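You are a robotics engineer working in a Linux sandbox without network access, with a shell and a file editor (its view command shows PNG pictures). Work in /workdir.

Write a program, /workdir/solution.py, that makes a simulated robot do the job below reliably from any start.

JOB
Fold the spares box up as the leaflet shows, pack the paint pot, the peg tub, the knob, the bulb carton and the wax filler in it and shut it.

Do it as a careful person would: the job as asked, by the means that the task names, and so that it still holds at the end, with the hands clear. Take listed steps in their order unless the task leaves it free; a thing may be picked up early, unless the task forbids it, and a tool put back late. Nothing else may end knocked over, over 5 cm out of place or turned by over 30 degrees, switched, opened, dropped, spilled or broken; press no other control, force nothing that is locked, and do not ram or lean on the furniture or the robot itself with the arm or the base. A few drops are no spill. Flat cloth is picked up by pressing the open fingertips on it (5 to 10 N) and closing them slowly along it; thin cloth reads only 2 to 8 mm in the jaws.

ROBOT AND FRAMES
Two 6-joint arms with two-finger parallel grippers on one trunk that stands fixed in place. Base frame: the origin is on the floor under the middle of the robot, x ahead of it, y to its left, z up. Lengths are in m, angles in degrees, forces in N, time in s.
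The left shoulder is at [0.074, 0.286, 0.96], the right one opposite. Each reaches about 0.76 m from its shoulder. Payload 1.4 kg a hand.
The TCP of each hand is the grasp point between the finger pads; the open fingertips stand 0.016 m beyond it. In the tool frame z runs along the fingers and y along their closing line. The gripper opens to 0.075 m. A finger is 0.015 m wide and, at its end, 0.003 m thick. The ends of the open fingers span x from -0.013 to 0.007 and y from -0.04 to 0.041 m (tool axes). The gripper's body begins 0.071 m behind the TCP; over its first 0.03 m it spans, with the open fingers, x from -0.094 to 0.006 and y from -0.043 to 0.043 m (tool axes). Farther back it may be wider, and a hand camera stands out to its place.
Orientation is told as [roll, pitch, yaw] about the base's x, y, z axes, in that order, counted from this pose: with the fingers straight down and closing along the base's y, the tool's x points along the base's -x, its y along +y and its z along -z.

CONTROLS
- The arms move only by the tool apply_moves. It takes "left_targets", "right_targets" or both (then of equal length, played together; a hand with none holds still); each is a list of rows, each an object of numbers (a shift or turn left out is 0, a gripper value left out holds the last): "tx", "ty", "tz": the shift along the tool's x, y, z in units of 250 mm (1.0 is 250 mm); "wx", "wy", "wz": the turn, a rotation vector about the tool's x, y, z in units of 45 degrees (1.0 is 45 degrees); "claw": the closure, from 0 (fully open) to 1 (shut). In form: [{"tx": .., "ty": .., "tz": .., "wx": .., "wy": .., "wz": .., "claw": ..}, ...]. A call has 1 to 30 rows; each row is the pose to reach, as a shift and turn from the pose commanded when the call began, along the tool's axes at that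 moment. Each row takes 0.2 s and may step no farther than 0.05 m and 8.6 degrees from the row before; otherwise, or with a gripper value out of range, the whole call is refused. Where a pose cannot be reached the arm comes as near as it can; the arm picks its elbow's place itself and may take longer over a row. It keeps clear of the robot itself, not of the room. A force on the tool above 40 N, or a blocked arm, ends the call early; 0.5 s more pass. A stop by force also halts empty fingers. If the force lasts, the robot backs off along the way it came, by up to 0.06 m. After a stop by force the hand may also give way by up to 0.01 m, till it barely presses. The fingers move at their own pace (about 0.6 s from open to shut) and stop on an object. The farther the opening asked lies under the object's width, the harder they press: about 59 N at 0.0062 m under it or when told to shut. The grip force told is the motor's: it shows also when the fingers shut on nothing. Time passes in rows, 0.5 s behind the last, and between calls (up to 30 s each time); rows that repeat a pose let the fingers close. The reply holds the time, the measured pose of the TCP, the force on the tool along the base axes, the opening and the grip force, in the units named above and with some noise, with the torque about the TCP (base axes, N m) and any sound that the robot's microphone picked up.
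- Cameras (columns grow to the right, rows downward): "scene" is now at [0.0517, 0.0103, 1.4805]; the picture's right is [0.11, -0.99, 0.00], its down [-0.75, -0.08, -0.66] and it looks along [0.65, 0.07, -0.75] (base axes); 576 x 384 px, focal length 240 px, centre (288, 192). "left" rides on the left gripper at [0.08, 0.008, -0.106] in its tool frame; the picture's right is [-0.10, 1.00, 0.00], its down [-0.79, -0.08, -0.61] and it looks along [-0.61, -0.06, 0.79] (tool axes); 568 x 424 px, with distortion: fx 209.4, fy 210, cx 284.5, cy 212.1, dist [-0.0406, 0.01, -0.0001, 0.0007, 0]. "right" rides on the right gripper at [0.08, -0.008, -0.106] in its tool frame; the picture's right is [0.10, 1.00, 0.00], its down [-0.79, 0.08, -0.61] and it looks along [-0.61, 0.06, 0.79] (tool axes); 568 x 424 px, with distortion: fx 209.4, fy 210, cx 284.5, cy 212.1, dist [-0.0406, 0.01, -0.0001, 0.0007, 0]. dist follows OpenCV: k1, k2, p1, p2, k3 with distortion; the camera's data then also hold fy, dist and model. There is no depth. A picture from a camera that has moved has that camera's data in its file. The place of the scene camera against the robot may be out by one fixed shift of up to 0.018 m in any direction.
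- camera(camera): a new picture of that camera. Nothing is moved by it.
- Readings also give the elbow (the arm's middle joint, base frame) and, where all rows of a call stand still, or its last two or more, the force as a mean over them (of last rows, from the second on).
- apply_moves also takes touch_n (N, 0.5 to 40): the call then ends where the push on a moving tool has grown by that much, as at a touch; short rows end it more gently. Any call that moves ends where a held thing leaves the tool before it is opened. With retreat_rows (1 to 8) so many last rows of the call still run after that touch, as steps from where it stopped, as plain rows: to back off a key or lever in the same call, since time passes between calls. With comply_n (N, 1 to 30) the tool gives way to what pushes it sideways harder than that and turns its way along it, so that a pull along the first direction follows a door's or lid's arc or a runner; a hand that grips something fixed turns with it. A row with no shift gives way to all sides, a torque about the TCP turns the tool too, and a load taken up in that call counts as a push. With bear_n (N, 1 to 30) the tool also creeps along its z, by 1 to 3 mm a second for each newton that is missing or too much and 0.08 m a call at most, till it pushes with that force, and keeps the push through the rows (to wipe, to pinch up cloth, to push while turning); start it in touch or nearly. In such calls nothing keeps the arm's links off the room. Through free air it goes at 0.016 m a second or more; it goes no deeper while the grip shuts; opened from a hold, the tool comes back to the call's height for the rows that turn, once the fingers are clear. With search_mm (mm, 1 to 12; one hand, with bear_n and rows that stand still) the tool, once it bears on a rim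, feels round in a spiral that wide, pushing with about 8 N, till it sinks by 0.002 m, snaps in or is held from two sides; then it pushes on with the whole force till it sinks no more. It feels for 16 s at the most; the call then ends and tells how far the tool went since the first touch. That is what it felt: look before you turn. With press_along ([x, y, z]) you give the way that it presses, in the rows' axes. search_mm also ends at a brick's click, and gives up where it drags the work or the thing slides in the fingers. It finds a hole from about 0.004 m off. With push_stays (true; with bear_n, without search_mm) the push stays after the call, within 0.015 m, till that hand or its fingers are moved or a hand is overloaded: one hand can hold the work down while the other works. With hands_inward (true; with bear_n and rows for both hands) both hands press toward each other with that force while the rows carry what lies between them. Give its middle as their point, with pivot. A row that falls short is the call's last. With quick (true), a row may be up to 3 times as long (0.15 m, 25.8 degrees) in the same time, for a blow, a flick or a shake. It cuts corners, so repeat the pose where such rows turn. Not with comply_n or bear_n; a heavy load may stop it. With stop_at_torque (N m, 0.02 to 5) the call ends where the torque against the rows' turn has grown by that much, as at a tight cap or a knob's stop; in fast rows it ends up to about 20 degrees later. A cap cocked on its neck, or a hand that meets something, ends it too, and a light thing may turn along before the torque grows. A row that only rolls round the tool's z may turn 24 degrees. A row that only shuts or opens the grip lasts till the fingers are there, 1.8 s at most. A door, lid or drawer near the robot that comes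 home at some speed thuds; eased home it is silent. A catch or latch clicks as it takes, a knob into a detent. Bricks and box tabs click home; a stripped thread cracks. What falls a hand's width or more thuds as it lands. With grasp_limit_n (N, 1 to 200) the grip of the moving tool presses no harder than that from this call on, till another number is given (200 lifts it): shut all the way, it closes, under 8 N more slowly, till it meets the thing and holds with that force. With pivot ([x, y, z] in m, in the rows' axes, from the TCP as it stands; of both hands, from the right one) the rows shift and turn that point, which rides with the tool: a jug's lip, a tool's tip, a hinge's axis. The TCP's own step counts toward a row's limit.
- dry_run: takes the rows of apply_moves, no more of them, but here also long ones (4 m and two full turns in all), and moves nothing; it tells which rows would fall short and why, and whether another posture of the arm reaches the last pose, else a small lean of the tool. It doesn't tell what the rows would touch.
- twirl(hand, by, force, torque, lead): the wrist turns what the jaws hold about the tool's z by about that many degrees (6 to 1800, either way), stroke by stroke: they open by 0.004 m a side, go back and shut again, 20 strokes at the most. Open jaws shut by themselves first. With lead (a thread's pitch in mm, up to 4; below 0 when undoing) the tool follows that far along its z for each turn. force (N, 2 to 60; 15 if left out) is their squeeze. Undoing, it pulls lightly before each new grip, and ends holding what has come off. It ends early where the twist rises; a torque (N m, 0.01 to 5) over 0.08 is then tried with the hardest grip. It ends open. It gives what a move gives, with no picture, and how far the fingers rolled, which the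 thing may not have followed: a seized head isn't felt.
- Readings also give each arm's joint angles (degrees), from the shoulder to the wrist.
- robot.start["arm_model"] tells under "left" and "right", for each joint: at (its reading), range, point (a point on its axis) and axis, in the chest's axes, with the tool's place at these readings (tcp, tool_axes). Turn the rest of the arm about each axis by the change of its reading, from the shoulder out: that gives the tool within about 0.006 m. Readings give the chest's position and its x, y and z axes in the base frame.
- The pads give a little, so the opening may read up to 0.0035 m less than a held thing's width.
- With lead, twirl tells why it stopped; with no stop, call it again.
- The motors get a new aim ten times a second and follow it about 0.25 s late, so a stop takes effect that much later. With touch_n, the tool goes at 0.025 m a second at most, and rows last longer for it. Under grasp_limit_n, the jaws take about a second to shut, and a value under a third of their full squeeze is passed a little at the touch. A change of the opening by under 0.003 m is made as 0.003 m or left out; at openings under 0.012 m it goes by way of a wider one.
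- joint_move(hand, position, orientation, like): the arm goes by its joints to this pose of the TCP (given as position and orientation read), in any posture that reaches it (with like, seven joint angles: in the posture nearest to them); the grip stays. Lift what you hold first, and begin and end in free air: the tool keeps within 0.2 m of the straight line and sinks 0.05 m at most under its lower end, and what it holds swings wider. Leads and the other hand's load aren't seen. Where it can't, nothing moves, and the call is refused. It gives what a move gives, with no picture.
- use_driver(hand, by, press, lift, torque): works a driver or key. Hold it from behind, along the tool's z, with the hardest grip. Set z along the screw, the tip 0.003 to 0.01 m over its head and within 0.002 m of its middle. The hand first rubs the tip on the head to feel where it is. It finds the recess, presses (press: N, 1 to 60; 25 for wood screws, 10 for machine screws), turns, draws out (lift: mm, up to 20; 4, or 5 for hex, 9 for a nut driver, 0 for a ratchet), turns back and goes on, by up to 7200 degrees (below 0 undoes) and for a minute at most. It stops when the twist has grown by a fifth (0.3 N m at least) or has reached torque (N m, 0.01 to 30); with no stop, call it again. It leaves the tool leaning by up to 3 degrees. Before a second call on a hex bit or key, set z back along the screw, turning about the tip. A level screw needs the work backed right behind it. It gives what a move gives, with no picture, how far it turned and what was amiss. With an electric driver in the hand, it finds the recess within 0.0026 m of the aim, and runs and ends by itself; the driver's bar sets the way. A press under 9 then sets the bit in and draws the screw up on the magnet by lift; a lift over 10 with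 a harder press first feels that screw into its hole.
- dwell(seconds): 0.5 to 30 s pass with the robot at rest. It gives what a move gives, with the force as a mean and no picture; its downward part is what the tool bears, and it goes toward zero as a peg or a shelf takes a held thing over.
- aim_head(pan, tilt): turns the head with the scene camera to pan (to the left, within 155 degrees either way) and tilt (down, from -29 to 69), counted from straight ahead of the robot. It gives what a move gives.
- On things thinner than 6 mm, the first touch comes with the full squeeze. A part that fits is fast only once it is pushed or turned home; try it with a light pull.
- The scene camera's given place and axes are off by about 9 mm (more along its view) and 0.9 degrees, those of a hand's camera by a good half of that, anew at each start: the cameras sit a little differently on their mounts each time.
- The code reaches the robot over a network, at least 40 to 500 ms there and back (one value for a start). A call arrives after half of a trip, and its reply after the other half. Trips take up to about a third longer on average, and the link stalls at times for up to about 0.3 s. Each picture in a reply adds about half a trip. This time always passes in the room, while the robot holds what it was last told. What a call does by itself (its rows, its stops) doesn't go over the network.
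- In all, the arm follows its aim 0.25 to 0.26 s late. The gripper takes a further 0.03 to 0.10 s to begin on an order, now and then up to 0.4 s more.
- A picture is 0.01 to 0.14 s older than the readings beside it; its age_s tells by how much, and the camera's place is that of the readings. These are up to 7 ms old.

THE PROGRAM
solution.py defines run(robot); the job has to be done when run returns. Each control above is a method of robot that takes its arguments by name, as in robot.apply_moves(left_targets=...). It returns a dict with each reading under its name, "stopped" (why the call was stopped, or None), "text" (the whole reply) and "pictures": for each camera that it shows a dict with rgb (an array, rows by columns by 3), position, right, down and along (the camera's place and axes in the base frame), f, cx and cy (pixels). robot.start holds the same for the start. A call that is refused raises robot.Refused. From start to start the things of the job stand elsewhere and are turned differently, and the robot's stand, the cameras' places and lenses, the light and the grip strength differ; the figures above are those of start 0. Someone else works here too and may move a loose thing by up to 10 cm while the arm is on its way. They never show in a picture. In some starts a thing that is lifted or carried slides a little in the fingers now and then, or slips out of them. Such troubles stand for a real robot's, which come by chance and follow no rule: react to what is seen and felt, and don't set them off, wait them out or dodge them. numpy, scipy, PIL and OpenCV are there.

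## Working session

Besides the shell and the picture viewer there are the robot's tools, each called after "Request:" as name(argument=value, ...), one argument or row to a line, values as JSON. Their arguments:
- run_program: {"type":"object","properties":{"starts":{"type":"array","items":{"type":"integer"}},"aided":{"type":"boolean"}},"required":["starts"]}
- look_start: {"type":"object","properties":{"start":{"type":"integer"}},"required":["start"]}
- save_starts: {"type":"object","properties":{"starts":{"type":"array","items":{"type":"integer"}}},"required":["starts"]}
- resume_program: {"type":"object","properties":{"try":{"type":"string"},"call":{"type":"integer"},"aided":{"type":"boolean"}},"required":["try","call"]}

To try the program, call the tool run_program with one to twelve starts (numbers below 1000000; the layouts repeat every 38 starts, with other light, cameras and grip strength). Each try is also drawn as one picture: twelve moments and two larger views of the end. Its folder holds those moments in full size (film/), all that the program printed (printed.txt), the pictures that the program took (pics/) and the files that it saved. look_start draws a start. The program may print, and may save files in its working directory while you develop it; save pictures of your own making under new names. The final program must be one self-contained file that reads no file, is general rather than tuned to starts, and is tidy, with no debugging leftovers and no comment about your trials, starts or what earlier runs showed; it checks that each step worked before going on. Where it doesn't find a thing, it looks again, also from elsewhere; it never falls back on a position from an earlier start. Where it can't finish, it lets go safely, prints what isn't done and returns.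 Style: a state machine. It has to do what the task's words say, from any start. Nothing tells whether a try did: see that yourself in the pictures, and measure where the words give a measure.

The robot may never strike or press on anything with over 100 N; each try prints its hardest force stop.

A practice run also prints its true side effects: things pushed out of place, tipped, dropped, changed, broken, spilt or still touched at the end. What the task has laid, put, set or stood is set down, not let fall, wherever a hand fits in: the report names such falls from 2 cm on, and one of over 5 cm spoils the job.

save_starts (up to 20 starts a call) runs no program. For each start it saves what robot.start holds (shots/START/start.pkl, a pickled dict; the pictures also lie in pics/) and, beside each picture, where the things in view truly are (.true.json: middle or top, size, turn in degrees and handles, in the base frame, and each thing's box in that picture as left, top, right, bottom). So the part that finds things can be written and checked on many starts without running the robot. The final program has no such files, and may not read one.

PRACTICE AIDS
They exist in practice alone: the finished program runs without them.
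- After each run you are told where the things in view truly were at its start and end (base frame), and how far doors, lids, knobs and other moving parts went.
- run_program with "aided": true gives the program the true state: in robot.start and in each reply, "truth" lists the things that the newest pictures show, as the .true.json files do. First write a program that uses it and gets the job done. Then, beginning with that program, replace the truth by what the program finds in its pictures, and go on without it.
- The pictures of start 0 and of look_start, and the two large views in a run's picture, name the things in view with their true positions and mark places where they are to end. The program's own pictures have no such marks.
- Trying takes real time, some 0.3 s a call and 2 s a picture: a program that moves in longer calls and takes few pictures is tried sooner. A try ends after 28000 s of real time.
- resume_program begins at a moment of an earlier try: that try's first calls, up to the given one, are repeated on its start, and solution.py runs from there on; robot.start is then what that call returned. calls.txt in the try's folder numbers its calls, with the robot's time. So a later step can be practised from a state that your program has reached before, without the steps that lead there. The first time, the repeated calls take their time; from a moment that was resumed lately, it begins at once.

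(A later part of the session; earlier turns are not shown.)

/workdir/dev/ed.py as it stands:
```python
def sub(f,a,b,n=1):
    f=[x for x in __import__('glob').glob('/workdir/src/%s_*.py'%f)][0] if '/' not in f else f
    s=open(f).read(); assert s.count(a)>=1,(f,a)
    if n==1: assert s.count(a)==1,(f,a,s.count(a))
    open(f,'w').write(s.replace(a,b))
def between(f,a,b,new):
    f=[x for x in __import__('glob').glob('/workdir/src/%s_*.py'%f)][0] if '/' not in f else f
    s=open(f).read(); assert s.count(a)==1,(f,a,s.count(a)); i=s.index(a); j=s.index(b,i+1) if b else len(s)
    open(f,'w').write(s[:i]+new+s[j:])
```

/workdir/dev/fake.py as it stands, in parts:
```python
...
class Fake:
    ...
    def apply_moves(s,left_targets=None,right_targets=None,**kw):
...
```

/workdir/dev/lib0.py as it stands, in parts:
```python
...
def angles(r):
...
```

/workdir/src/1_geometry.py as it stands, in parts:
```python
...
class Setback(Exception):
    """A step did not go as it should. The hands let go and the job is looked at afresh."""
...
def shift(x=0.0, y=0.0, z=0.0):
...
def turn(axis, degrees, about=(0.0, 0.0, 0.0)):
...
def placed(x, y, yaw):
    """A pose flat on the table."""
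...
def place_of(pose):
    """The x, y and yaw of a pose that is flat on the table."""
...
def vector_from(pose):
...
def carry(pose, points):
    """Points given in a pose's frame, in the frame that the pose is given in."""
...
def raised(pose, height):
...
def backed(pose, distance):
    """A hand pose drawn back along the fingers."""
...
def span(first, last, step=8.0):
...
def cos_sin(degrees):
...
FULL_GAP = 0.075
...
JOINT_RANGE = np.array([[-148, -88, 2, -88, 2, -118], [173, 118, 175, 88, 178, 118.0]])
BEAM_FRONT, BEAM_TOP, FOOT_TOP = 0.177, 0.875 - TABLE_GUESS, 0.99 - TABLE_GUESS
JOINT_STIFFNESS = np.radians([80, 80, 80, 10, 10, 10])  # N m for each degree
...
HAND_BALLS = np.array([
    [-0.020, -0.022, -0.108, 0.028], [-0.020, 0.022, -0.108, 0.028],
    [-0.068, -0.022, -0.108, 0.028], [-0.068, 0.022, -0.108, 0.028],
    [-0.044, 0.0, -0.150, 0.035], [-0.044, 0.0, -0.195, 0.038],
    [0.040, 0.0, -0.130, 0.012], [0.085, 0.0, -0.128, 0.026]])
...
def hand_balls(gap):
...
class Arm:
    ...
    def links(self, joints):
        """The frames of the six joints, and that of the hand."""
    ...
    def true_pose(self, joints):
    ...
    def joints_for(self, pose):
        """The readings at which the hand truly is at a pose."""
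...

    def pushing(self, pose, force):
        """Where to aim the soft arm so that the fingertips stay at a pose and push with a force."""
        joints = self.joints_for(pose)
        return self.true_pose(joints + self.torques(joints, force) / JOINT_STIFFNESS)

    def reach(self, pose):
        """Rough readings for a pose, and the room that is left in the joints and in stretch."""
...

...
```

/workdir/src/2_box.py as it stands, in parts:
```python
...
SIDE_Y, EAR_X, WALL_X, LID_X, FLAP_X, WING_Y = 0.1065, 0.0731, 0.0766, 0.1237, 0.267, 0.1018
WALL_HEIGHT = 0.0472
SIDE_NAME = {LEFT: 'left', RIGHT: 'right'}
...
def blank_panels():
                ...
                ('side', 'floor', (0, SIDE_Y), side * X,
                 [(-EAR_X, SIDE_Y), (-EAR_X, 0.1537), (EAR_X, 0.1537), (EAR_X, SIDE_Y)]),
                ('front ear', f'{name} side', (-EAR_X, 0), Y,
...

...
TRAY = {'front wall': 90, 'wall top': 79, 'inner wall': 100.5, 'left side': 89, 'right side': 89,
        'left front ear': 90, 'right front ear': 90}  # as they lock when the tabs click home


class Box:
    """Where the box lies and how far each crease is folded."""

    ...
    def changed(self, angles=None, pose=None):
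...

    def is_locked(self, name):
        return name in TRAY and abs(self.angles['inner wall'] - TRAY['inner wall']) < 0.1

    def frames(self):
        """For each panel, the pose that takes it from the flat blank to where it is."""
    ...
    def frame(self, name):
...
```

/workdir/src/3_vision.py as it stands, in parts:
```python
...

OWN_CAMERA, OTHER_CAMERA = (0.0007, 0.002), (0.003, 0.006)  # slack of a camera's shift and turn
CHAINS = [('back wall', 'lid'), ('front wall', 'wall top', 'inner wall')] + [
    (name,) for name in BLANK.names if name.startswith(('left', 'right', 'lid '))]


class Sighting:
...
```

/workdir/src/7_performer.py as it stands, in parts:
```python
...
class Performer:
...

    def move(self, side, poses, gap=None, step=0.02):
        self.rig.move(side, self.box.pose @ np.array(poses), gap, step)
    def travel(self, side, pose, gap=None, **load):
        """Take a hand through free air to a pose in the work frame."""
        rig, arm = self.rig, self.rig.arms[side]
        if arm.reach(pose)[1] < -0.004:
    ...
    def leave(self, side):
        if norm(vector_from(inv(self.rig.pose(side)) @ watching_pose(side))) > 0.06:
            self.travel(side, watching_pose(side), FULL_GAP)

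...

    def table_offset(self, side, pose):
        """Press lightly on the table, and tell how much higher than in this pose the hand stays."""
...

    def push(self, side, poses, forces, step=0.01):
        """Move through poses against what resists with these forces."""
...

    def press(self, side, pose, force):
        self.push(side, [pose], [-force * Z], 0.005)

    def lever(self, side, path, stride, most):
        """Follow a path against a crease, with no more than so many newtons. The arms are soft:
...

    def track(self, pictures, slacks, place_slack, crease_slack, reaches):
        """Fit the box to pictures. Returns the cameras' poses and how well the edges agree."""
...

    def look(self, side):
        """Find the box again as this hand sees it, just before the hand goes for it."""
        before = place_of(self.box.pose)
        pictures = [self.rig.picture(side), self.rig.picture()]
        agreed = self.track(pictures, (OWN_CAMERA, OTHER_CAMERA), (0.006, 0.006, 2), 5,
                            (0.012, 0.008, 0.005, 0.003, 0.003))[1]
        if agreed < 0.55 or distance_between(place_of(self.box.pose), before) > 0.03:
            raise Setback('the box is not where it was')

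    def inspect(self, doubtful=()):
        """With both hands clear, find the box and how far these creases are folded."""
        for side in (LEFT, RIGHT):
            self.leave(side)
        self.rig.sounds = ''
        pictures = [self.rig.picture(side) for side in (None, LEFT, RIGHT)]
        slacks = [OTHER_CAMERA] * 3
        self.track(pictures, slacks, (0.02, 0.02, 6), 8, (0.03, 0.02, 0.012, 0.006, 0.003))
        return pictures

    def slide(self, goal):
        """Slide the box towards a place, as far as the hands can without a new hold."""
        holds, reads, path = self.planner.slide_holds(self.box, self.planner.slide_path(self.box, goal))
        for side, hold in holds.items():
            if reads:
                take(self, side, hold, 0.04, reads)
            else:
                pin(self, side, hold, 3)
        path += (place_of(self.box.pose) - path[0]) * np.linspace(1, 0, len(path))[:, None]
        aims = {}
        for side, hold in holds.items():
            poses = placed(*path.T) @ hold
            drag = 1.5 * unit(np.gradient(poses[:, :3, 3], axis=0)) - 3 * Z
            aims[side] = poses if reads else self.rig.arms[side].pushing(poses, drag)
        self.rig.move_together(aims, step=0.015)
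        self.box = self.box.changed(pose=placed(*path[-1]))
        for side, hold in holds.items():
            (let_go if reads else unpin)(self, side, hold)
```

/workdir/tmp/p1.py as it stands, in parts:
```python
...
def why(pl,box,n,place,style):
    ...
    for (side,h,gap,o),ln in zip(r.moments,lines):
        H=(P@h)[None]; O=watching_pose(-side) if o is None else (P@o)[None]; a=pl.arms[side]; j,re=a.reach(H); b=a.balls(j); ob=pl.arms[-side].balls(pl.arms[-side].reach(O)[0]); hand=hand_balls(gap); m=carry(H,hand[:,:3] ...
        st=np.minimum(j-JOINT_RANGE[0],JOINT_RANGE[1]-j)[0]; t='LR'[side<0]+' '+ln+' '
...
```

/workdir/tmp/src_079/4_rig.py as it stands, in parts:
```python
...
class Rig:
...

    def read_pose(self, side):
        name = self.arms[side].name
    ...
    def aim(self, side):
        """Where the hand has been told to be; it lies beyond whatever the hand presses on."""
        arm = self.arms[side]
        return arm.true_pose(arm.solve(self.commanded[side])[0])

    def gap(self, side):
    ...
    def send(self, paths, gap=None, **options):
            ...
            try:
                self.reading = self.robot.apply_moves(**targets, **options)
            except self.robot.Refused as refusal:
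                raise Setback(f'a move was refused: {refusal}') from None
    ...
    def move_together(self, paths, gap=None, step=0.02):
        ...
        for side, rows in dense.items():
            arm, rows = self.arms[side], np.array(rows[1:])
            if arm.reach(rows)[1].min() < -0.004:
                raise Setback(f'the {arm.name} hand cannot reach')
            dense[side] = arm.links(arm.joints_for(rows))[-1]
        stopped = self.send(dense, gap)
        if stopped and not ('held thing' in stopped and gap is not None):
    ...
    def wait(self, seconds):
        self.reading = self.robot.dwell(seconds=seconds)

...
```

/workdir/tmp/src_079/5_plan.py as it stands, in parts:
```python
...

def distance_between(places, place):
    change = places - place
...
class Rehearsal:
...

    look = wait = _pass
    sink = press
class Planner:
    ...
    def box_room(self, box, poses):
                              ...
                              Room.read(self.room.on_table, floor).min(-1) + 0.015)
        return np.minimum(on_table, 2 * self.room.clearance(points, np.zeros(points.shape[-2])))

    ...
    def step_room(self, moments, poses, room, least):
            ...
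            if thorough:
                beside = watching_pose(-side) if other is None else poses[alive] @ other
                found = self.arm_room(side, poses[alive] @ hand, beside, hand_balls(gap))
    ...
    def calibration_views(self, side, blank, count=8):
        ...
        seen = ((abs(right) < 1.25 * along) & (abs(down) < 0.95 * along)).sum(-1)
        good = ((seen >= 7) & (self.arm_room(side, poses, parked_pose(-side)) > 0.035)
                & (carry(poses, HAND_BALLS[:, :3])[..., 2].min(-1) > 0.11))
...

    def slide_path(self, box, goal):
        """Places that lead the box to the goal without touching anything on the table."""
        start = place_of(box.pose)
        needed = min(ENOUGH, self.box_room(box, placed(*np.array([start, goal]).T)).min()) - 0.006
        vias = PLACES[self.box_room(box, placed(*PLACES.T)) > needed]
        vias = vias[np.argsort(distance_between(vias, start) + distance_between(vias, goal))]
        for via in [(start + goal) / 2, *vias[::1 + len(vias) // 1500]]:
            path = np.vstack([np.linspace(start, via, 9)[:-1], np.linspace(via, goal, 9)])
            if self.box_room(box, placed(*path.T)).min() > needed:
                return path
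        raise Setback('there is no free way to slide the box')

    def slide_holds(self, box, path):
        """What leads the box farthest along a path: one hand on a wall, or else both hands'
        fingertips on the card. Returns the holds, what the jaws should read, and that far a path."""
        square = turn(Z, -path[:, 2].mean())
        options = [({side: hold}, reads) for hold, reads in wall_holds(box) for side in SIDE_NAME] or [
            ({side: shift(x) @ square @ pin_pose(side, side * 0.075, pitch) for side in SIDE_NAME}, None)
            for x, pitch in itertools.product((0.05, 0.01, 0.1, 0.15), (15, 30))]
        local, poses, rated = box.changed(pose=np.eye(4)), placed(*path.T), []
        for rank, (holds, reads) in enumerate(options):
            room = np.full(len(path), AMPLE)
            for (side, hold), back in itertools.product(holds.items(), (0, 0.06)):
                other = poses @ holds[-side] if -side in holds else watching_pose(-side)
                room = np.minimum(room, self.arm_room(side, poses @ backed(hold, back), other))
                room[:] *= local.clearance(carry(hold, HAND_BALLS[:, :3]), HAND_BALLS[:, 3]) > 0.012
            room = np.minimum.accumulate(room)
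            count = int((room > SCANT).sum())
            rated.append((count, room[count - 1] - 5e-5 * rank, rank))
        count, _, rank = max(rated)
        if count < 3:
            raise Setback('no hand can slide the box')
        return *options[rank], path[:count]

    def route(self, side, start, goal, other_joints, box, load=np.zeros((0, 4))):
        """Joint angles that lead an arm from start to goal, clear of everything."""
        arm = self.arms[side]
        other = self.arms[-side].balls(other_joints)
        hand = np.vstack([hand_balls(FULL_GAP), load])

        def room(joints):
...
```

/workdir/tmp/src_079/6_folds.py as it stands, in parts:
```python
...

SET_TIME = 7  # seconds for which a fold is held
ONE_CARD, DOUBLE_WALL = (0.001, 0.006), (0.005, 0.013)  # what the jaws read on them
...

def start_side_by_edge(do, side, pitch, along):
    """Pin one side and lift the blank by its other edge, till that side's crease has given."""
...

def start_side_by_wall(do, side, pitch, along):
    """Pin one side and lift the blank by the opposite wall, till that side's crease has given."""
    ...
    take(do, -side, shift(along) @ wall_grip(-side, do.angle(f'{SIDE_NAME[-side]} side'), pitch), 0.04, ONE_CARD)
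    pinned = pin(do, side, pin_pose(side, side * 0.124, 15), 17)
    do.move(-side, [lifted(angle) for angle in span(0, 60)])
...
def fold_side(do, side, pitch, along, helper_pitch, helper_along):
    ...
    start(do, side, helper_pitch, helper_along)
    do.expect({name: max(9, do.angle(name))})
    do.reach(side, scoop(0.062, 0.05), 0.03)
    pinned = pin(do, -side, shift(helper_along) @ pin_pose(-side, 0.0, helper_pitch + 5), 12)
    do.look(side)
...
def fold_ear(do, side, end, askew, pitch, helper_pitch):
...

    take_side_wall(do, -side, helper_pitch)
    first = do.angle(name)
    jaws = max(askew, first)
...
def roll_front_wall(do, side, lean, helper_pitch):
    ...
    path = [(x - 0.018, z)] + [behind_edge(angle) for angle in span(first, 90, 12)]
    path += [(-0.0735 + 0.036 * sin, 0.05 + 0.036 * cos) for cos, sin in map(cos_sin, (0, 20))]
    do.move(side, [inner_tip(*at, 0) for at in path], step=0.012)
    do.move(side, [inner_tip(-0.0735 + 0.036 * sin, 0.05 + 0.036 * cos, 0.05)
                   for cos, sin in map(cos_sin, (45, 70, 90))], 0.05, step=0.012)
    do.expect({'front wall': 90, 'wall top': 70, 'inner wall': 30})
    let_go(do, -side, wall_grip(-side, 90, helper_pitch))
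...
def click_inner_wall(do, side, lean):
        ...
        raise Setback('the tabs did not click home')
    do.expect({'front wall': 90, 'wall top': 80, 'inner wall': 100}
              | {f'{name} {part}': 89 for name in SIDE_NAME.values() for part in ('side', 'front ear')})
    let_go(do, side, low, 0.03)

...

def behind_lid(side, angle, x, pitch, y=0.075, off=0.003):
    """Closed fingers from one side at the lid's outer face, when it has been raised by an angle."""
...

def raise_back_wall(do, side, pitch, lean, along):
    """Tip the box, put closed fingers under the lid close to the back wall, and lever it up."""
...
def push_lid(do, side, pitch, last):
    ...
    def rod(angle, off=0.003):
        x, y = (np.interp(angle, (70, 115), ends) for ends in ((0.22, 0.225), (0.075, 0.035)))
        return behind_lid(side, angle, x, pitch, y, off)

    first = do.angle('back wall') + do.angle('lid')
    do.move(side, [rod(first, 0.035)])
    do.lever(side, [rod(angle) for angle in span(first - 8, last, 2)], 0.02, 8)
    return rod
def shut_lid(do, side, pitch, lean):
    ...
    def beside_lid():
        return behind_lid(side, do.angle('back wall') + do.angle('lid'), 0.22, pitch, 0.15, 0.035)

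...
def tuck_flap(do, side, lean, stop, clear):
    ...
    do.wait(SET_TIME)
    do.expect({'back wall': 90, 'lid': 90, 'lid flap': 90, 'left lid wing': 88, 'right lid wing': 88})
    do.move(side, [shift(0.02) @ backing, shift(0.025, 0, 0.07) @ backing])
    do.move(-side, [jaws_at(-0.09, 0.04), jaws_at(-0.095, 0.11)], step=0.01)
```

```bash
cd /workdir && python3 tmp/a1.py 079_start3:130-146 079_start15:255-265 079_start3:622-630| cut -c1-100; grep 'find peg' runs/079_start3/log.txt; grep 'peg tub [LR]' runs/079_start3/log.txt; grep '== right side' runs/079_start15/log.txt
```

```text
079_start3
  130 look [ 0.396  0.206 24.435] {'left front ear': -1.2, 'left side': 80.0, 'left back ear': -1.3,
  132 L cmd [0.394 0.201 0.006] lag [-1  1  2] F [-1  0  0]
  133 L cmd [ 0.348  0.217 -0.031] lag [ 35 -12  29] F [-6  3 21]
  134 look [ 0.396  0.206 24.435] {'left front ear': -1.2, 'left side': 80.0, 'left back ear': -1.3,
  136 R cmd [0.419 0.042 0.021] lag [1 0 2] F [-1  0  2]
  137 R cmd [ 0.412  0.035 -0.006] lag [ 2  4 16] F [-2 -2  6]
  138 R cmd [0.398 0.091 0.03 ] lag [ 10 -20 -10] F [ 0 -3  0]
  139 R cmd [0.405 0.075 0.012] lag [ 4 -5 -2] F [0 0 0]
  140 R cmd [0.409 0.072 0.017] lag [0 0 0] F [0 0 1]
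  141 L cmd [ 0.393  0.202 -0.004] lag [27 -9 31] F [ 0  0 -1]
  142 L cmd [0.363 0.213 0.058] lag [27 -7 30] F [1 0 0]
  143 L cmd [0.356 0.295 0.266] lag [ 0  6 19] F [ 0  0 -1]
  144 R cmd [0.395 0.097 0.018] lag [1 9 6] F [-1 -5  1]
  146 R cmd [0.4   0.084 0.019] lag [4 4 8] F [0 2 3]
079_start15
  255 look [0.384 0.082 9.117] {'left back ear': -0.9, 'left side': 79.4, 'left front ear': -0.9, 'f
  257 L cmd [0.404 0.085 0.02 ] lag [-1  0  1] F [0 2 1]
  258 L cmd [ 0.354  0.118 -0.029] lag [ 39 -27  36] F [ 0  1 15]
  259 look [0.384 0.082 9.117] {'left back ear': -0.9, 'left side': 79.4, 'left front ear': -0.9, 'f
  261 R cmd [ 0.398 -0.066  0.018] lag [-5 -4 -3] F [-1  0  0]
  262 R cmd [ 0.391 -0.071 -0.005] lag [ 0  0 11] F [-3 -4  9]
  263 R cmd [ 0.392 -0.054  0.007] lag [0 0 0] F [-1  0  0]
  264 L cmd [0.399 0.088 0.013] lag [ 1 -5  3] F [0 0 2]
  265 L cmd [0.389 0.091 0.092] lag [-6  3 -8] F [0 0 0]
079_start3
  624 L cmd [0.599 0.011 0.13 ] lag [-2  0  3] F [0 0 0]
  626 L cmd [ 0.543 -0.058  0.1  ] lag [-3  0 -7] F [ 5 -3  0]
  628 L cmd [ 0.547 -0.064  0.068] lag [-1  0  3] F [-2  2  0]
  629 L cmd [ 0.547 -0.064  0.023] lag [ 4 -1  7] F [0 0 0]
  630 L cmd [ 0.547 -0.064  0.023] lag [3 1 3] F [-1  0  0]
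  find peg tub 2 1 err -3 0 4, -0 
  find peg tub 2 1 err -1 1 5, -0 
  peg tub L room 20 worth 57 head -30 tilt 38 0 (0.555 -0.060 -8.1) -> (0.015 -0.006 0.0)
  peg tub L room 20 worth 59 head -60 tilt 30 0 (0.496 -0.087 19.1) -> (0.015 -0.006 15.0)
== right side #234 t=464 (0.385 0.080 8.4) 30 0 15 0.035
== right side #272 t=533 (0.385 0.081 9.1) 30 0 15 0.035
```

```bash
cd /workdir && python3 - <<'E'
exec(open('dev/ed.py').read())
# --- arm: nearest reachable readings
sub('1','''    def pushing(self, pose, force):''','''    def nearest_joints(self, pose):
        """The readings for a pose, or for a slightly different one if it is just out of reach."""
        def misfit(joints):
            return vector_from(inv(pose) @ self.true_pose(joints)) / np.repeat([0.012, 0.35], 3)

        joints = self.joints_for(pose)
        if (joints == np.clip(joints, *EASY_RANGE)).all():
            return joints
        fit = least_squares(misfit, np.clip(joints, *EASY_RANGE), bounds=EASY_RANGE, ftol=1e-4)
        if norm(fit.fun) > 1:
            raise Setback(f'the {self.name} hand cannot reach')
        return fit.x

    def pushing(self, pose, force):''')
sub('1','''BEAM_FRONT, BEAM_TOP''','''EASY_RANGE = JOINT_RANGE + [[1, 1, 22, 1, 1, 1], [-1] * 6]  # nor is the elbow quite straight
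BEAM_FRONT, BEAM_TOP''')
sub('1','''        joints = self.joints_for(pose)
        return self.true_pose(joints + self.torques''','''        joints = self.nearest_joints(pose)
        return self.true_pose(joints + self.torques''')
# --- rig
between('4','''            try:
                self.reading = self.robot.apply_moves''','''    def move(self''','''            try:
                self.note(self.robot.apply_moves(**targets, **options))
            except self.robot.Refused as refusal:
                raise Setback(f'a move was refused: {refusal}') from None
            stopped = self.reading['stopped']
            if not stopped and 'out of reach' in self.reading['text']:
                stopped = 'out of reach'
            self.commanded |= {side: poses[-1] for side, poses in parts.items()}
            if stopped:
                for side, name in SIDE_NAME.items():
                    if side in parts or f'{name} hand' in stopped:
                        self.resync(side)
                return stopped
        return None

''')
sub('4','''    def read_pose(self, side):''','''    def note(self, reply):
        self.reading = reply
        self.sounds += reply['text'].partition('heard:')[2].partition('\\n')[0]

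    def read_pose(self, side):''')
sub('4','''            arm, rows = self.arms[side], np.array(rows[1:])
            if arm.reach(rows)[1].min() < -0.004:
                raise Setback(f'the {arm.name} hand cannot reach')
            dense[side] = arm.links(arm.joints_for(rows))[-1]
''','''            arm = self.arms[side]
            dense[side] = arm.links(np.array([arm.nearest_joints(row) for row in rows[1:]]))[-1]
''')
sub('4',"        self.reading = self.robot.dwell(seconds=seconds)","        self.note(self.robot.dwell(seconds=seconds))")
# --- planner
sub('5',"""    def lever(self, side, path, stride, most):""","""    def push(self, side, poses, forces, step=None):
        self.move(side, poses)

    def lever(self, side, path, stride, most):""")
sub('5',"    look = wait = _pass","    look = wait = arrived = _pass")
sub('5',"beside = watching_pose(-side) if other is None","beside = parked_pose(-side) if other is None")
sub('5',"return np.minimum(on_table, 2 * self.room.clearance(","return np.minimum(on_table, 1.5 * self.room.clearance(")
between('5','''    def slide_path(self''','''    def route(self''','''    def slide_path(self, box, goal):
        """Places that lead the box to the goal, well clear of everything on the table."""
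        start = place_of(box.pose)
        at_ends = self.box_room(box, placed(*np.array([start, goal]).T))
        vias = PLACES[self.box_room(box, placed(*PLACES.T)) > min(ENOUGH, *at_ends)]
        vias = vias[np.argsort(distance_between(vias, start) + distance_between(vias, goal))]
        rated = []
        for via in [(start + goal) / 2, *vias[::1 + len(vias) // 1500]]:
            path = np.vstack([np.linspace(start, via, 9)[:-1], np.linspace(via, goal, 9)])
            wanted = np.minimum(0.04, np.min([room - 0.006 + 0.15 * distance_between(path, end)
                                              for room, end in zip(at_ends, (start, goal))], 0))
            short = max(0, (wanted - self.box_room(box, placed(*path.T))).max())
            rated.append((short + 0.02 * distance_between(np.array([start, goal]), via).sum(), path))
            if not short:
                break
        return min(rated, key=lambda entry: entry[0])[1]

    def slide_holds(self, box, path):
        """What leads the box farthest along a path: one hand on a wall, or else both hands on the
        blank's edges. Returns the holds, what the jaws should read, and the path as far as that."""
        options = [({side: hold}, reads) for hold, reads in wall_holds(box) for side in SIDE_NAME] or [
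            ({side: pad_on_edge(side, along, pitch, twist=twist) for side in SIDE_NAME}, None)
            for twist, along, pitch in itertools.product((0, -25, 25), (0.04, 0, 0.09, -0.05, -0.1), (15, 30, 0))]
        local, poses, rated = box.changed(pose=np.eye(4)), placed(*path.T), []
        for rank, (holds, reads) in enumerate(options):
            room = np.full(len(path), AMPLE)
            for side, hold in holds.items():
                other = poses @ holds[-side] if -side in holds else parked_pose(-side)
                for pose in (backed(hold, 0.06), hold if reads else shift(y=side * 0.012) @ hold):
                    room = np.minimum(room, self.arm_room(side, poses @ pose, other, hand_balls(FULL_GAP)))
                room *= local.clearance(carry(hold, HAND_BALLS[:, :3]), HAND_BALLS[:, 3]) > 0.012
            room = np.minimum.accumulate(room)
            count = int((room > SCANT).sum())
            rated.append((count, room[count - 1] - 1e-4 * rank, rank))
        count, _, rank = max(rated)
        if count < 3:
            raise Setback('no hand can slide the box')
        return *options[rank], path[:count]

''')
sub('5b',"watching_pose(-side)","parked_pose(-side)")
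sub('8',"watching_pose(-side)","parked_pose(-side)")
# --- folds
sub('2',"WALL_HEIGHT = 0.0472","EDGE_Y = 0.1537")
sub('2',"(-EAR_X, 0.1537), (EAR_X, 0.1537)","(-EAR_X, EDGE_Y), (EAR_X, EDGE_Y)")
between('6','def start_side_by_edge','def start_side_by_wall','''def pad_on_edge(side, along, pitch, lean=10, twist=0):
    """Open jaws over one side of the flat blank, the outer finger's pad against its edge."""
    return (shift(along, side * EDGE_Y) @ turn(Z, twist) @ turn(Y, -pitch) @ leaning(side, lean)
            @ shift(y=-side * FULL_GAP / 2))


def off_edge(side, hold, height):
    return shift(0, side * 0.016, height) @ hold


def meet_edge(do, side, hold, force):
    """Draw a fingertip along the table, up to the blank's edge."""
    do.move(side, [off_edge(side, hold, 0.012)])
    do.press(side, off_edge(side, hold, 0), 3)
    do.push(side, [hold], [[0, -side * force, -3]], 0.008)


def start_side_by_edge(do, side, pitch, along):
    """Pin one side and lift the blank by its other edge, till that side's crease has given."""
    def lift(angles, squeeze):
        cos, sin = cos_sin(angles)
        radius, raising = SIDE_Y + EDGE_Y, np.minimum(angles / 12, 2)
        poses = (shift(0, side * radius * (1 - cos), radius * sin)
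                 @ [pad_on_edge(-side, along, pitch + 0.5 * angle, 10 - 0.4 * angle) for angle in angles])
        forces = np.c_[0 * cos, side * (squeeze * cos + raising * sin), raising * cos - squeeze * sin]
        do.push(-side, list(poses), forces, 0.008)
        do.arrived(-side, poses[-1], 0.02)

    hold = pad_on_edge(-side, along, pitch)
    do.reach(-side, off_edge(-side, hold, 0.06), FULL_GAP)
    pinned = pin(do, side, pin_pose(side, side * PIN_Y, 15), 18)
    meet_edge(do, -side, hold, 8)
    lift(span(0, 48), 8)
    do.wait(2)
    lift(span(40, 2), 6)
    do.move(-side, [off_edge(-side, hold, 0.01), off_edge(-side, hold, 0.06)])
    unpin(do, side, pinned)


''')
sub('6',"pinned = pin(do, side, pin_pose(side, side * 0.124, 15), 17)","pinned = pin(do, side, pin_pose(side, side * PIN_Y, 15), 18)")
sub('6',"SET_TIME = 7 ","PIN_Y = SIDE_Y + 0.012\nSET_TIME = 7 ")
sub('6',"    do.expect({name: max(9, do.angle(name))})","    do.expect({name: max(18, do.angle(name))})")
sub('6',"helper_pitch + 5), 12)","helper_pitch + 5), 10)")
sub('6','''    path += [(-0.0735 + 0.036 * sin, 0.05 + 0.036 * cos) for cos, sin in map(cos_sin, (0, 20))]
    do.move(side, [inner_tip(*at, 0) for at in path], step=0.012)
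    do.move(side, [inner_tip(-0.0735 + 0.036 * sin, 0.05 + 0.036 * cos, 0.05)
                   for cos, sin in map(cos_sin, (45, 70, 90))], 0.05, step=0.012)
''','''    do.move(side, [inner_tip(*at, 0) for at in path + [over_wall(0)]], step=0.012)
    do.lever(side, [inner_tip(*over_wall(angle), 0) for angle in span(-15, 45, 3)], 0.01, 14)
    do.move(side, [inner_tip(*over_wall(angle), 0.05) for angle in (70, 90)], 0.05, step=0.012)
''')
sub('6','''    take_side_wall(do, -side, helper_pitch)
    do.move(-side, [wall_grip(-side, 90, helper_pitch)])''','''    def over_wall(angle):
        cos, sin = cos_sin(angle)
        return -0.0735 + 0.036 * sin, 0.05 + 0.036 * cos

    take_side_wall(do, -side, helper_pitch)
    do.move(-side, [wall_grip(-side, 90, helper_pitch)])''')
sub('6','''    do.expect({'front wall': 90, 'wall top': 80, 'inner wall': 100}
              | {f'{name} {part}': 89 for name in SIDE_NAME.values() for part in ('side', 'front ear')})
''','''    do.expect(TRAY)
''')
between('6','def behind_lid','def raise_back_wall','''def behind_lid(side, angle, x, pitch, y=0.075, off=0.003, crease=0.0):
    """Closed fingers from one side at the outer face of the lid, raised in all by this angle."""
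    crease = max(crease, angle - 90)
    lid = Box(np.eye(4), {'back wall': angle - crease, 'lid': crease}).frame('lid')
    tip = carry(lid, np.array([[x, side * y, -off]]))[0]
    return shift(*tip) @ leaning(side, 48, pitch - min(angle, 110) / 5)


''')
sub('6','''        return behind_lid(side, angle, x, pitch, y, off)

    first = do.angle('back wall') + do.angle('lid')
    do.move(side, [rod(first, 0.035)])
    do.lever(side, [rod(angle) for angle in span(first - 8, last, 2)], 0.02, 8)''','''        return behind_lid(side, angle, x, pitch, y, off, crease)

    first, crease = do.box.raised_lid(), do.angle('lid')
    do.move(side, [rod(first, 0.035)])
    do.lever(side, [rod(angle) for angle in span(min(first, last) - 8, last, 2)], 0.02, 8)''')
sub('6',"""        return behind_lid(side, do.angle('back wall') + do.angle('lid'), 0.22, pitch, 0.15, 0.035)""","""        return behind_lid(side, do.box.raised_lid(), 0.22, pitch, 0.15, 0.035, do.angle('lid'))""")
sub('6',"""    do.expect({'back wall': 90, 'lid': 90, 'lid flap': 90, 'left lid wing': 88, 'right lid wing': 88})
""","""    do.expect(SHUT)
""")
open('src/6_folds.py','a').write('''
def press_lid(do, side, pitch, lean):
    """Press a lid whose flap is in all the way down."""
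    pose = shift(-0.05, side * 0.01, 0.048) @ leaning(side, lean, pitch)
    do.reach(side, raised(pose, 0.07), 0.0)
    do.look(side)
    do.press(side, pose, 6)
    do.wait(SET_TIME)
    do.expect(SHUT)
    do.move(side, [pose, raised(pose, 0.07)], step=0.01)


''')
s=open('src/6_folds.py').read().replace('\n\n\n\ndef press_lid','\n\n\ndef press_lid'); open('src/6_folds.py','w').write(s)
sub('2','''  # as they lock when the tabs click home
''','''  # as they lock when the tabs click home
TUCKED = {'lid flap': 88, 'left lid wing': 88, 'right lid wing': 88, 'left back ear': 90,
          'right back ear': 90}
SHUT = TUCKED | {'back wall': 88, 'lid': 93}
''')
between('2','    def is_locked','    def frames','''    def raised_lid(self):
        """The lid's angle from where it lay flat: 180 when it is shut."""
        return self.angles['back wall'] + self.angles['lid']

    def is_locked(self, name):
        """Whether a crease is held by other panels, and mostly hidden by them."""
        if name in TRAY:
            return abs(self.angles['inner wall'] - TRAY['inner wall']) < 0.1
        return name in TUCKED and self.raised_lid() > 160

''')
# --- performer
sub('7','''OWN_CAMERA, OTHER_CAMERA = (0.0007, 0.002), (0.003, 0.006)  # slack of a camera's shift and turn


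''','')
between('7','''        rig, arm = self.rig, self.rig.arms[side]''','''    def reach(''','''        rig, goal = self.rig, self.rig.arms[side].nearest_joints(pose)
        rig.swing(side, self.planner.route(side, rig.joints(side), goal, rig.joints(-side), self.box,
                                           **load), gap)

''')
sub('7','''        if norm(vector_from(inv(self.rig.pose(side)) @ watching_pose(side))) > 0.06:
            self.travel(side, watching_pose(side), FULL_GAP)''','''        if norm(vector_from(inv(self.rig.pose(side)) @ parked_pose(side))) > 0.06:
            self.travel(side, parked_pose(side), FULL_GAP)''')
sub('7','''    def table_offset(''','''    def arrived(self, side, pose, within):
        if norm(self.tip(side) - pose[:3, 3]) > within:
            raise Setback(f'the {SIDE_NAME[side]} hand has slipped off the card')

    def table_offset(''')
between('7','''    def push(self''','''    def press(''','''    def aims(self, side, poses, forces):
        """Where to aim a hand for it to push with these forces at these poses of the box frame."""
        forces = np.array(forces) @ self.box.pose[:3, :3].T
        return [self.rig.arms[side].pushing(self.box.pose @ pose, force) for pose, force in zip(poses, forces)]

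    def push(self, side, poses, forces, step=0.01):
        self.rig.move(side, self.aims(side, poses, forces), step=step)

''')
between('7','''    def track(self''',None,'''    def look(self, side):
        """Find the box again as this hand sees it, just before the hand goes for it."""
        pictures = [self.rig.picture(side), self.rig.picture()]
        sighting = Sighting(self.box, pictures, (OWN_CAMERA, OTHER_CAMERA), 0.35)
        if sighting.share < 0.55 or distance_between(place_of(sighting.box.pose), place_of(self.box.pose)) > 0.03:
            raise Setback('the box is not where it was')
        self.box = sighting.box

    def inspect(self, doubtful=()):
        """Find the box and how far its creases are folded, and park the hands. Returns pictures."""
        order = sorted(SIDE_NAME, key=lambda side: -self.rig.pose(side)[2, 3])
        for views in (watching_pose, facing_pose):
            pictures = []
            for side in order:
                self.travel(side, views(side), FULL_GAP)
            for side in order:
                pictures.append(self.rig.picture(side))
                self.leave(side)
            pictures.insert(0, self.rig.picture())
            sighting = find_box(self.box, pictures, doubtful)
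            if sighting.share > 0.62:
                self.box, self.rig.sounds = sighting.box, ''
                return pictures
        raise Setback('the box is not to be seen')

    def slide(self, goal):
        """Slide the box towards a place, as far as the hands can without a new hold."""
        holds, reads, path = self.planner.slide_holds(self.box, self.planner.slide_path(self.box, goal))
        for side, hold in holds.items():
            if reads:
                take(self, side, hold, 0.04, reads)
            else:
                self.reach(side, off_edge(side, hold, 0.05), FULL_GAP)
                self.look(side)
        path += (place_of(self.box.pose) - path[0]) * np.linspace(1, 0, len(path))[:, None]
        shifts = inv(self.box.pose) @ placed(*path.T)
        if reads:
            self.move(side, shifts @ hold, step=0.015)
            self.box = self.box.changed(pose=placed(*path[-1]))
            let_go(self, side, hold)
        else:
            self.slide_blank(holds, shifts)

    def slide_blank(self, holds, shifts):
        """Carry the flat blank over the table between the pads of both hands."""
        for side, hold in holds.items():
            meet_edge(self, side, hold, 1)
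        self.rig.move_together({side: self.aims(side, shifts @ hold, shifts[:, :3, :3] @ [0, -4 * side, -1.5])
                                for side, hold in holds.items()}, step=0.012)
        self.box = self.box.changed(pose=self.box.pose @ shifts[-1])
        self.rig.move_together({side: self.box.pose @ [off_edge(side, hold, height) for height in (0.004, 0.06)]
                                for side, hold in holds.items()}, step=0.01)


''')
sub('5','''def distance_between(''','''def facing_pose(side):
    """Another view of that place, from nearer the robot."""
    return shift(0.34, 0.03 + 0.17 * side, 0.3) @ turn(Z, -25 * side) @ leaning(side, pitch=35)


def distance_between(''')
E
grep -n "WALL_HEIGHT" src/*.py; cat tmp/p1.py
```

```text
exec(open('dev/off.py').read())
import traceback
rooms=pickle.load(open('tmp/rooms.pkl','rb')); errs=pickle.load(open('tmp/errs.pkl','rb'))
AFTER={'left side':{'left side':79},'right side':{'right side':79},'front wall':{'front wall':40},'inner wall':{'front wall':90,'wall top':80,'inner wall':100,'left side':89,'right side':89,'left front ear':90,'right front ear':90},'back wall':{'back wall':42},'lid flap':{'lid flap':68},'packing':{},'lid':{},'left lid wing':{'left lid wing':87},'right lid wing':{'right lid wing':87}}
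SH={'left side':'LS','right side':'RS','left front ear':'LFE','right front ear':'RFE','left back ear':'LBE','right back ear':'RBE','front wall':'FW','inner wall':'IW','back wall':'BW','lid flap':'TK','left lid wing':'LW','right lid wing':'RW','packing':'PK','lid':'LID'}
class Rg: camera_seats=Rig(type("R",(),dict(start=pickle.load(open("shots/0/start.pkl","rb"))))).camera_seats
def setup(k):
    rig=Rg(); rig.arms={s:Arm(s) for s in (1,-1)}
    for s in (1,-1): rig.arms[s].__dict__=errs[k][s]
    room=Room.__new__(Room); room.__dict__=copy.deepcopy(rooms[k][0]); return Planner(rig,room),Box(rooms[k][1])
def why(pl,box,n,place,style):
    P=placed(*place); r=Rehearsal(box); lines=[]; mv=r.move
    def move(side,poses,*a,**k):
        n0=len(r.moments); mv(side,poses,*a,**k); f=[x for x in traceback.extract_stack() if '6_folds' in x.filename or '5b' in x.filename][-1]; lines.extend(['%s:%d'%(f.name[:8],f.lineno)]*(len(r.moments)-n0))
    r.move=move; FOLDS[n].step(r,**style); out=[(pl.box_room(box,P[None])[0],'box')]
    for (side,h,gap,o),ln in zip(r.moments,lines):
        H=(P@h)[None]; O=watching_pose(-side) if o is None else (P@o)[None]; a=pl.arms[side]; j,re=a.reach(H); b=a.balls(j); ob=pl.arms[-side].balls(pl.arms[-side].reach(O)[0]); hand=hand_balls(gap); m=carry(H,hand[:,:3])
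        st=np.minimum(j-JOINT_RANGE[0],JOINT_RANGE[1]-j)[0]; t='LR'[side<0]+' '+ln+' '
        out+=[(re[0],t+('j%d'%(st.argmin()+1) if abs(st.min()*METRES_PER_DEGREE-re[0])<1e-6 else 'far')),(trunk_clearance(*b)[0]-.004,t+'trunk'),(ball_clearance(*b,*ob)[0],t+'arm'),(pl.room.clearance(carry(H,hand[:,:3]),hand[:,3])[0],t+'room'),(np.where(m[...,2]<.008,Room.read(pl.room.on_table,m),1).min(),t+'edge')]
    out.sort(); seen=[]; 
    for v,t in out:
        if v<out[0][0]+.008 and (t[0],t.split()[-1]) not in [(u[0],u.split()[-1]) for _,u in seen]: seen.append((v,t))
    return '; '.join('%s %d'%(t,round(v*1e3)) for v,t in seen[:4])
def plan(k,steps=99,verbose=False):
    pl,box=setup(k)
    if steps<0:
        box=box.changed(AFTER['inner wall']|{'left back ear':82,'right back ear':82},placed(*pl.choose(lambda do:0,{},box,PLACES)[1])); steps=99
    if 1: job=Job.__new__(Job); job.planner=pl; job.do=Rg(); out='%d: '%k; job.tries=collections.Counter()
    for step in LEAFLET[:steps]:
        job.do.angle=lambda n:box.angles[n]; job.to_fold=[n for n in step if n=='packing' or job.is_due(n)]
        while job.to_fold:
            job.do.box=box; room,place,style,n=job.best_fold(pl.best_place); ok=''
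            try:
                for it in range(4):
                    if distance_between(place,place_of(box.pose))<.003: break
                    box=box.changed(pose=placed(*pl.slide_holds(box,pl.slide_path(box,place))[-1][-1]))
            except Setback as e: ok='!'+str(e)[:12]
            if verbose>1 or verbose and (room<.012 or ok): out+='\n %s %d %s %s %s %s'%(SH.get(n,n),round(room*1e3),np.int32(place*[100,100,1]),list((style or {}).values()),ok,why(pl,box,n,place,style) if style else '')
            elif room<.012 or ok: out+='%s %d%s, '%(SH.get(n,n),round(room*1e3),ok)
            r=Rehearsal(box); style and FOLDS[n].step(r,**style); box=box.changed(r.box.angles if style else AFTER.get(n,{n:82}),placed(*place)); job.to_fold.remove(n)
            if n=='packing': pl.room.spares={}
    return out
if __name__=='__main__':
    from multiprocessing import Pool
    ks=[int(a) for a in sys.argv[1:] if a.isdigit()] or range(38); st=[int(a[1:]) for a in sys.argv[1:] if a[0]=='s']
    with Pool(2) as p: R=p.starmap(plan,[(k,st[0] if st else 99,sum(a.count('v') for a in sys.argv[1:])) for k in ks],1)
    print('fine:',*[r[:-2] for r in R if r.endswith(': ')]); print('\n'.join(r for r in R if not r.endswith(': ')))
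```

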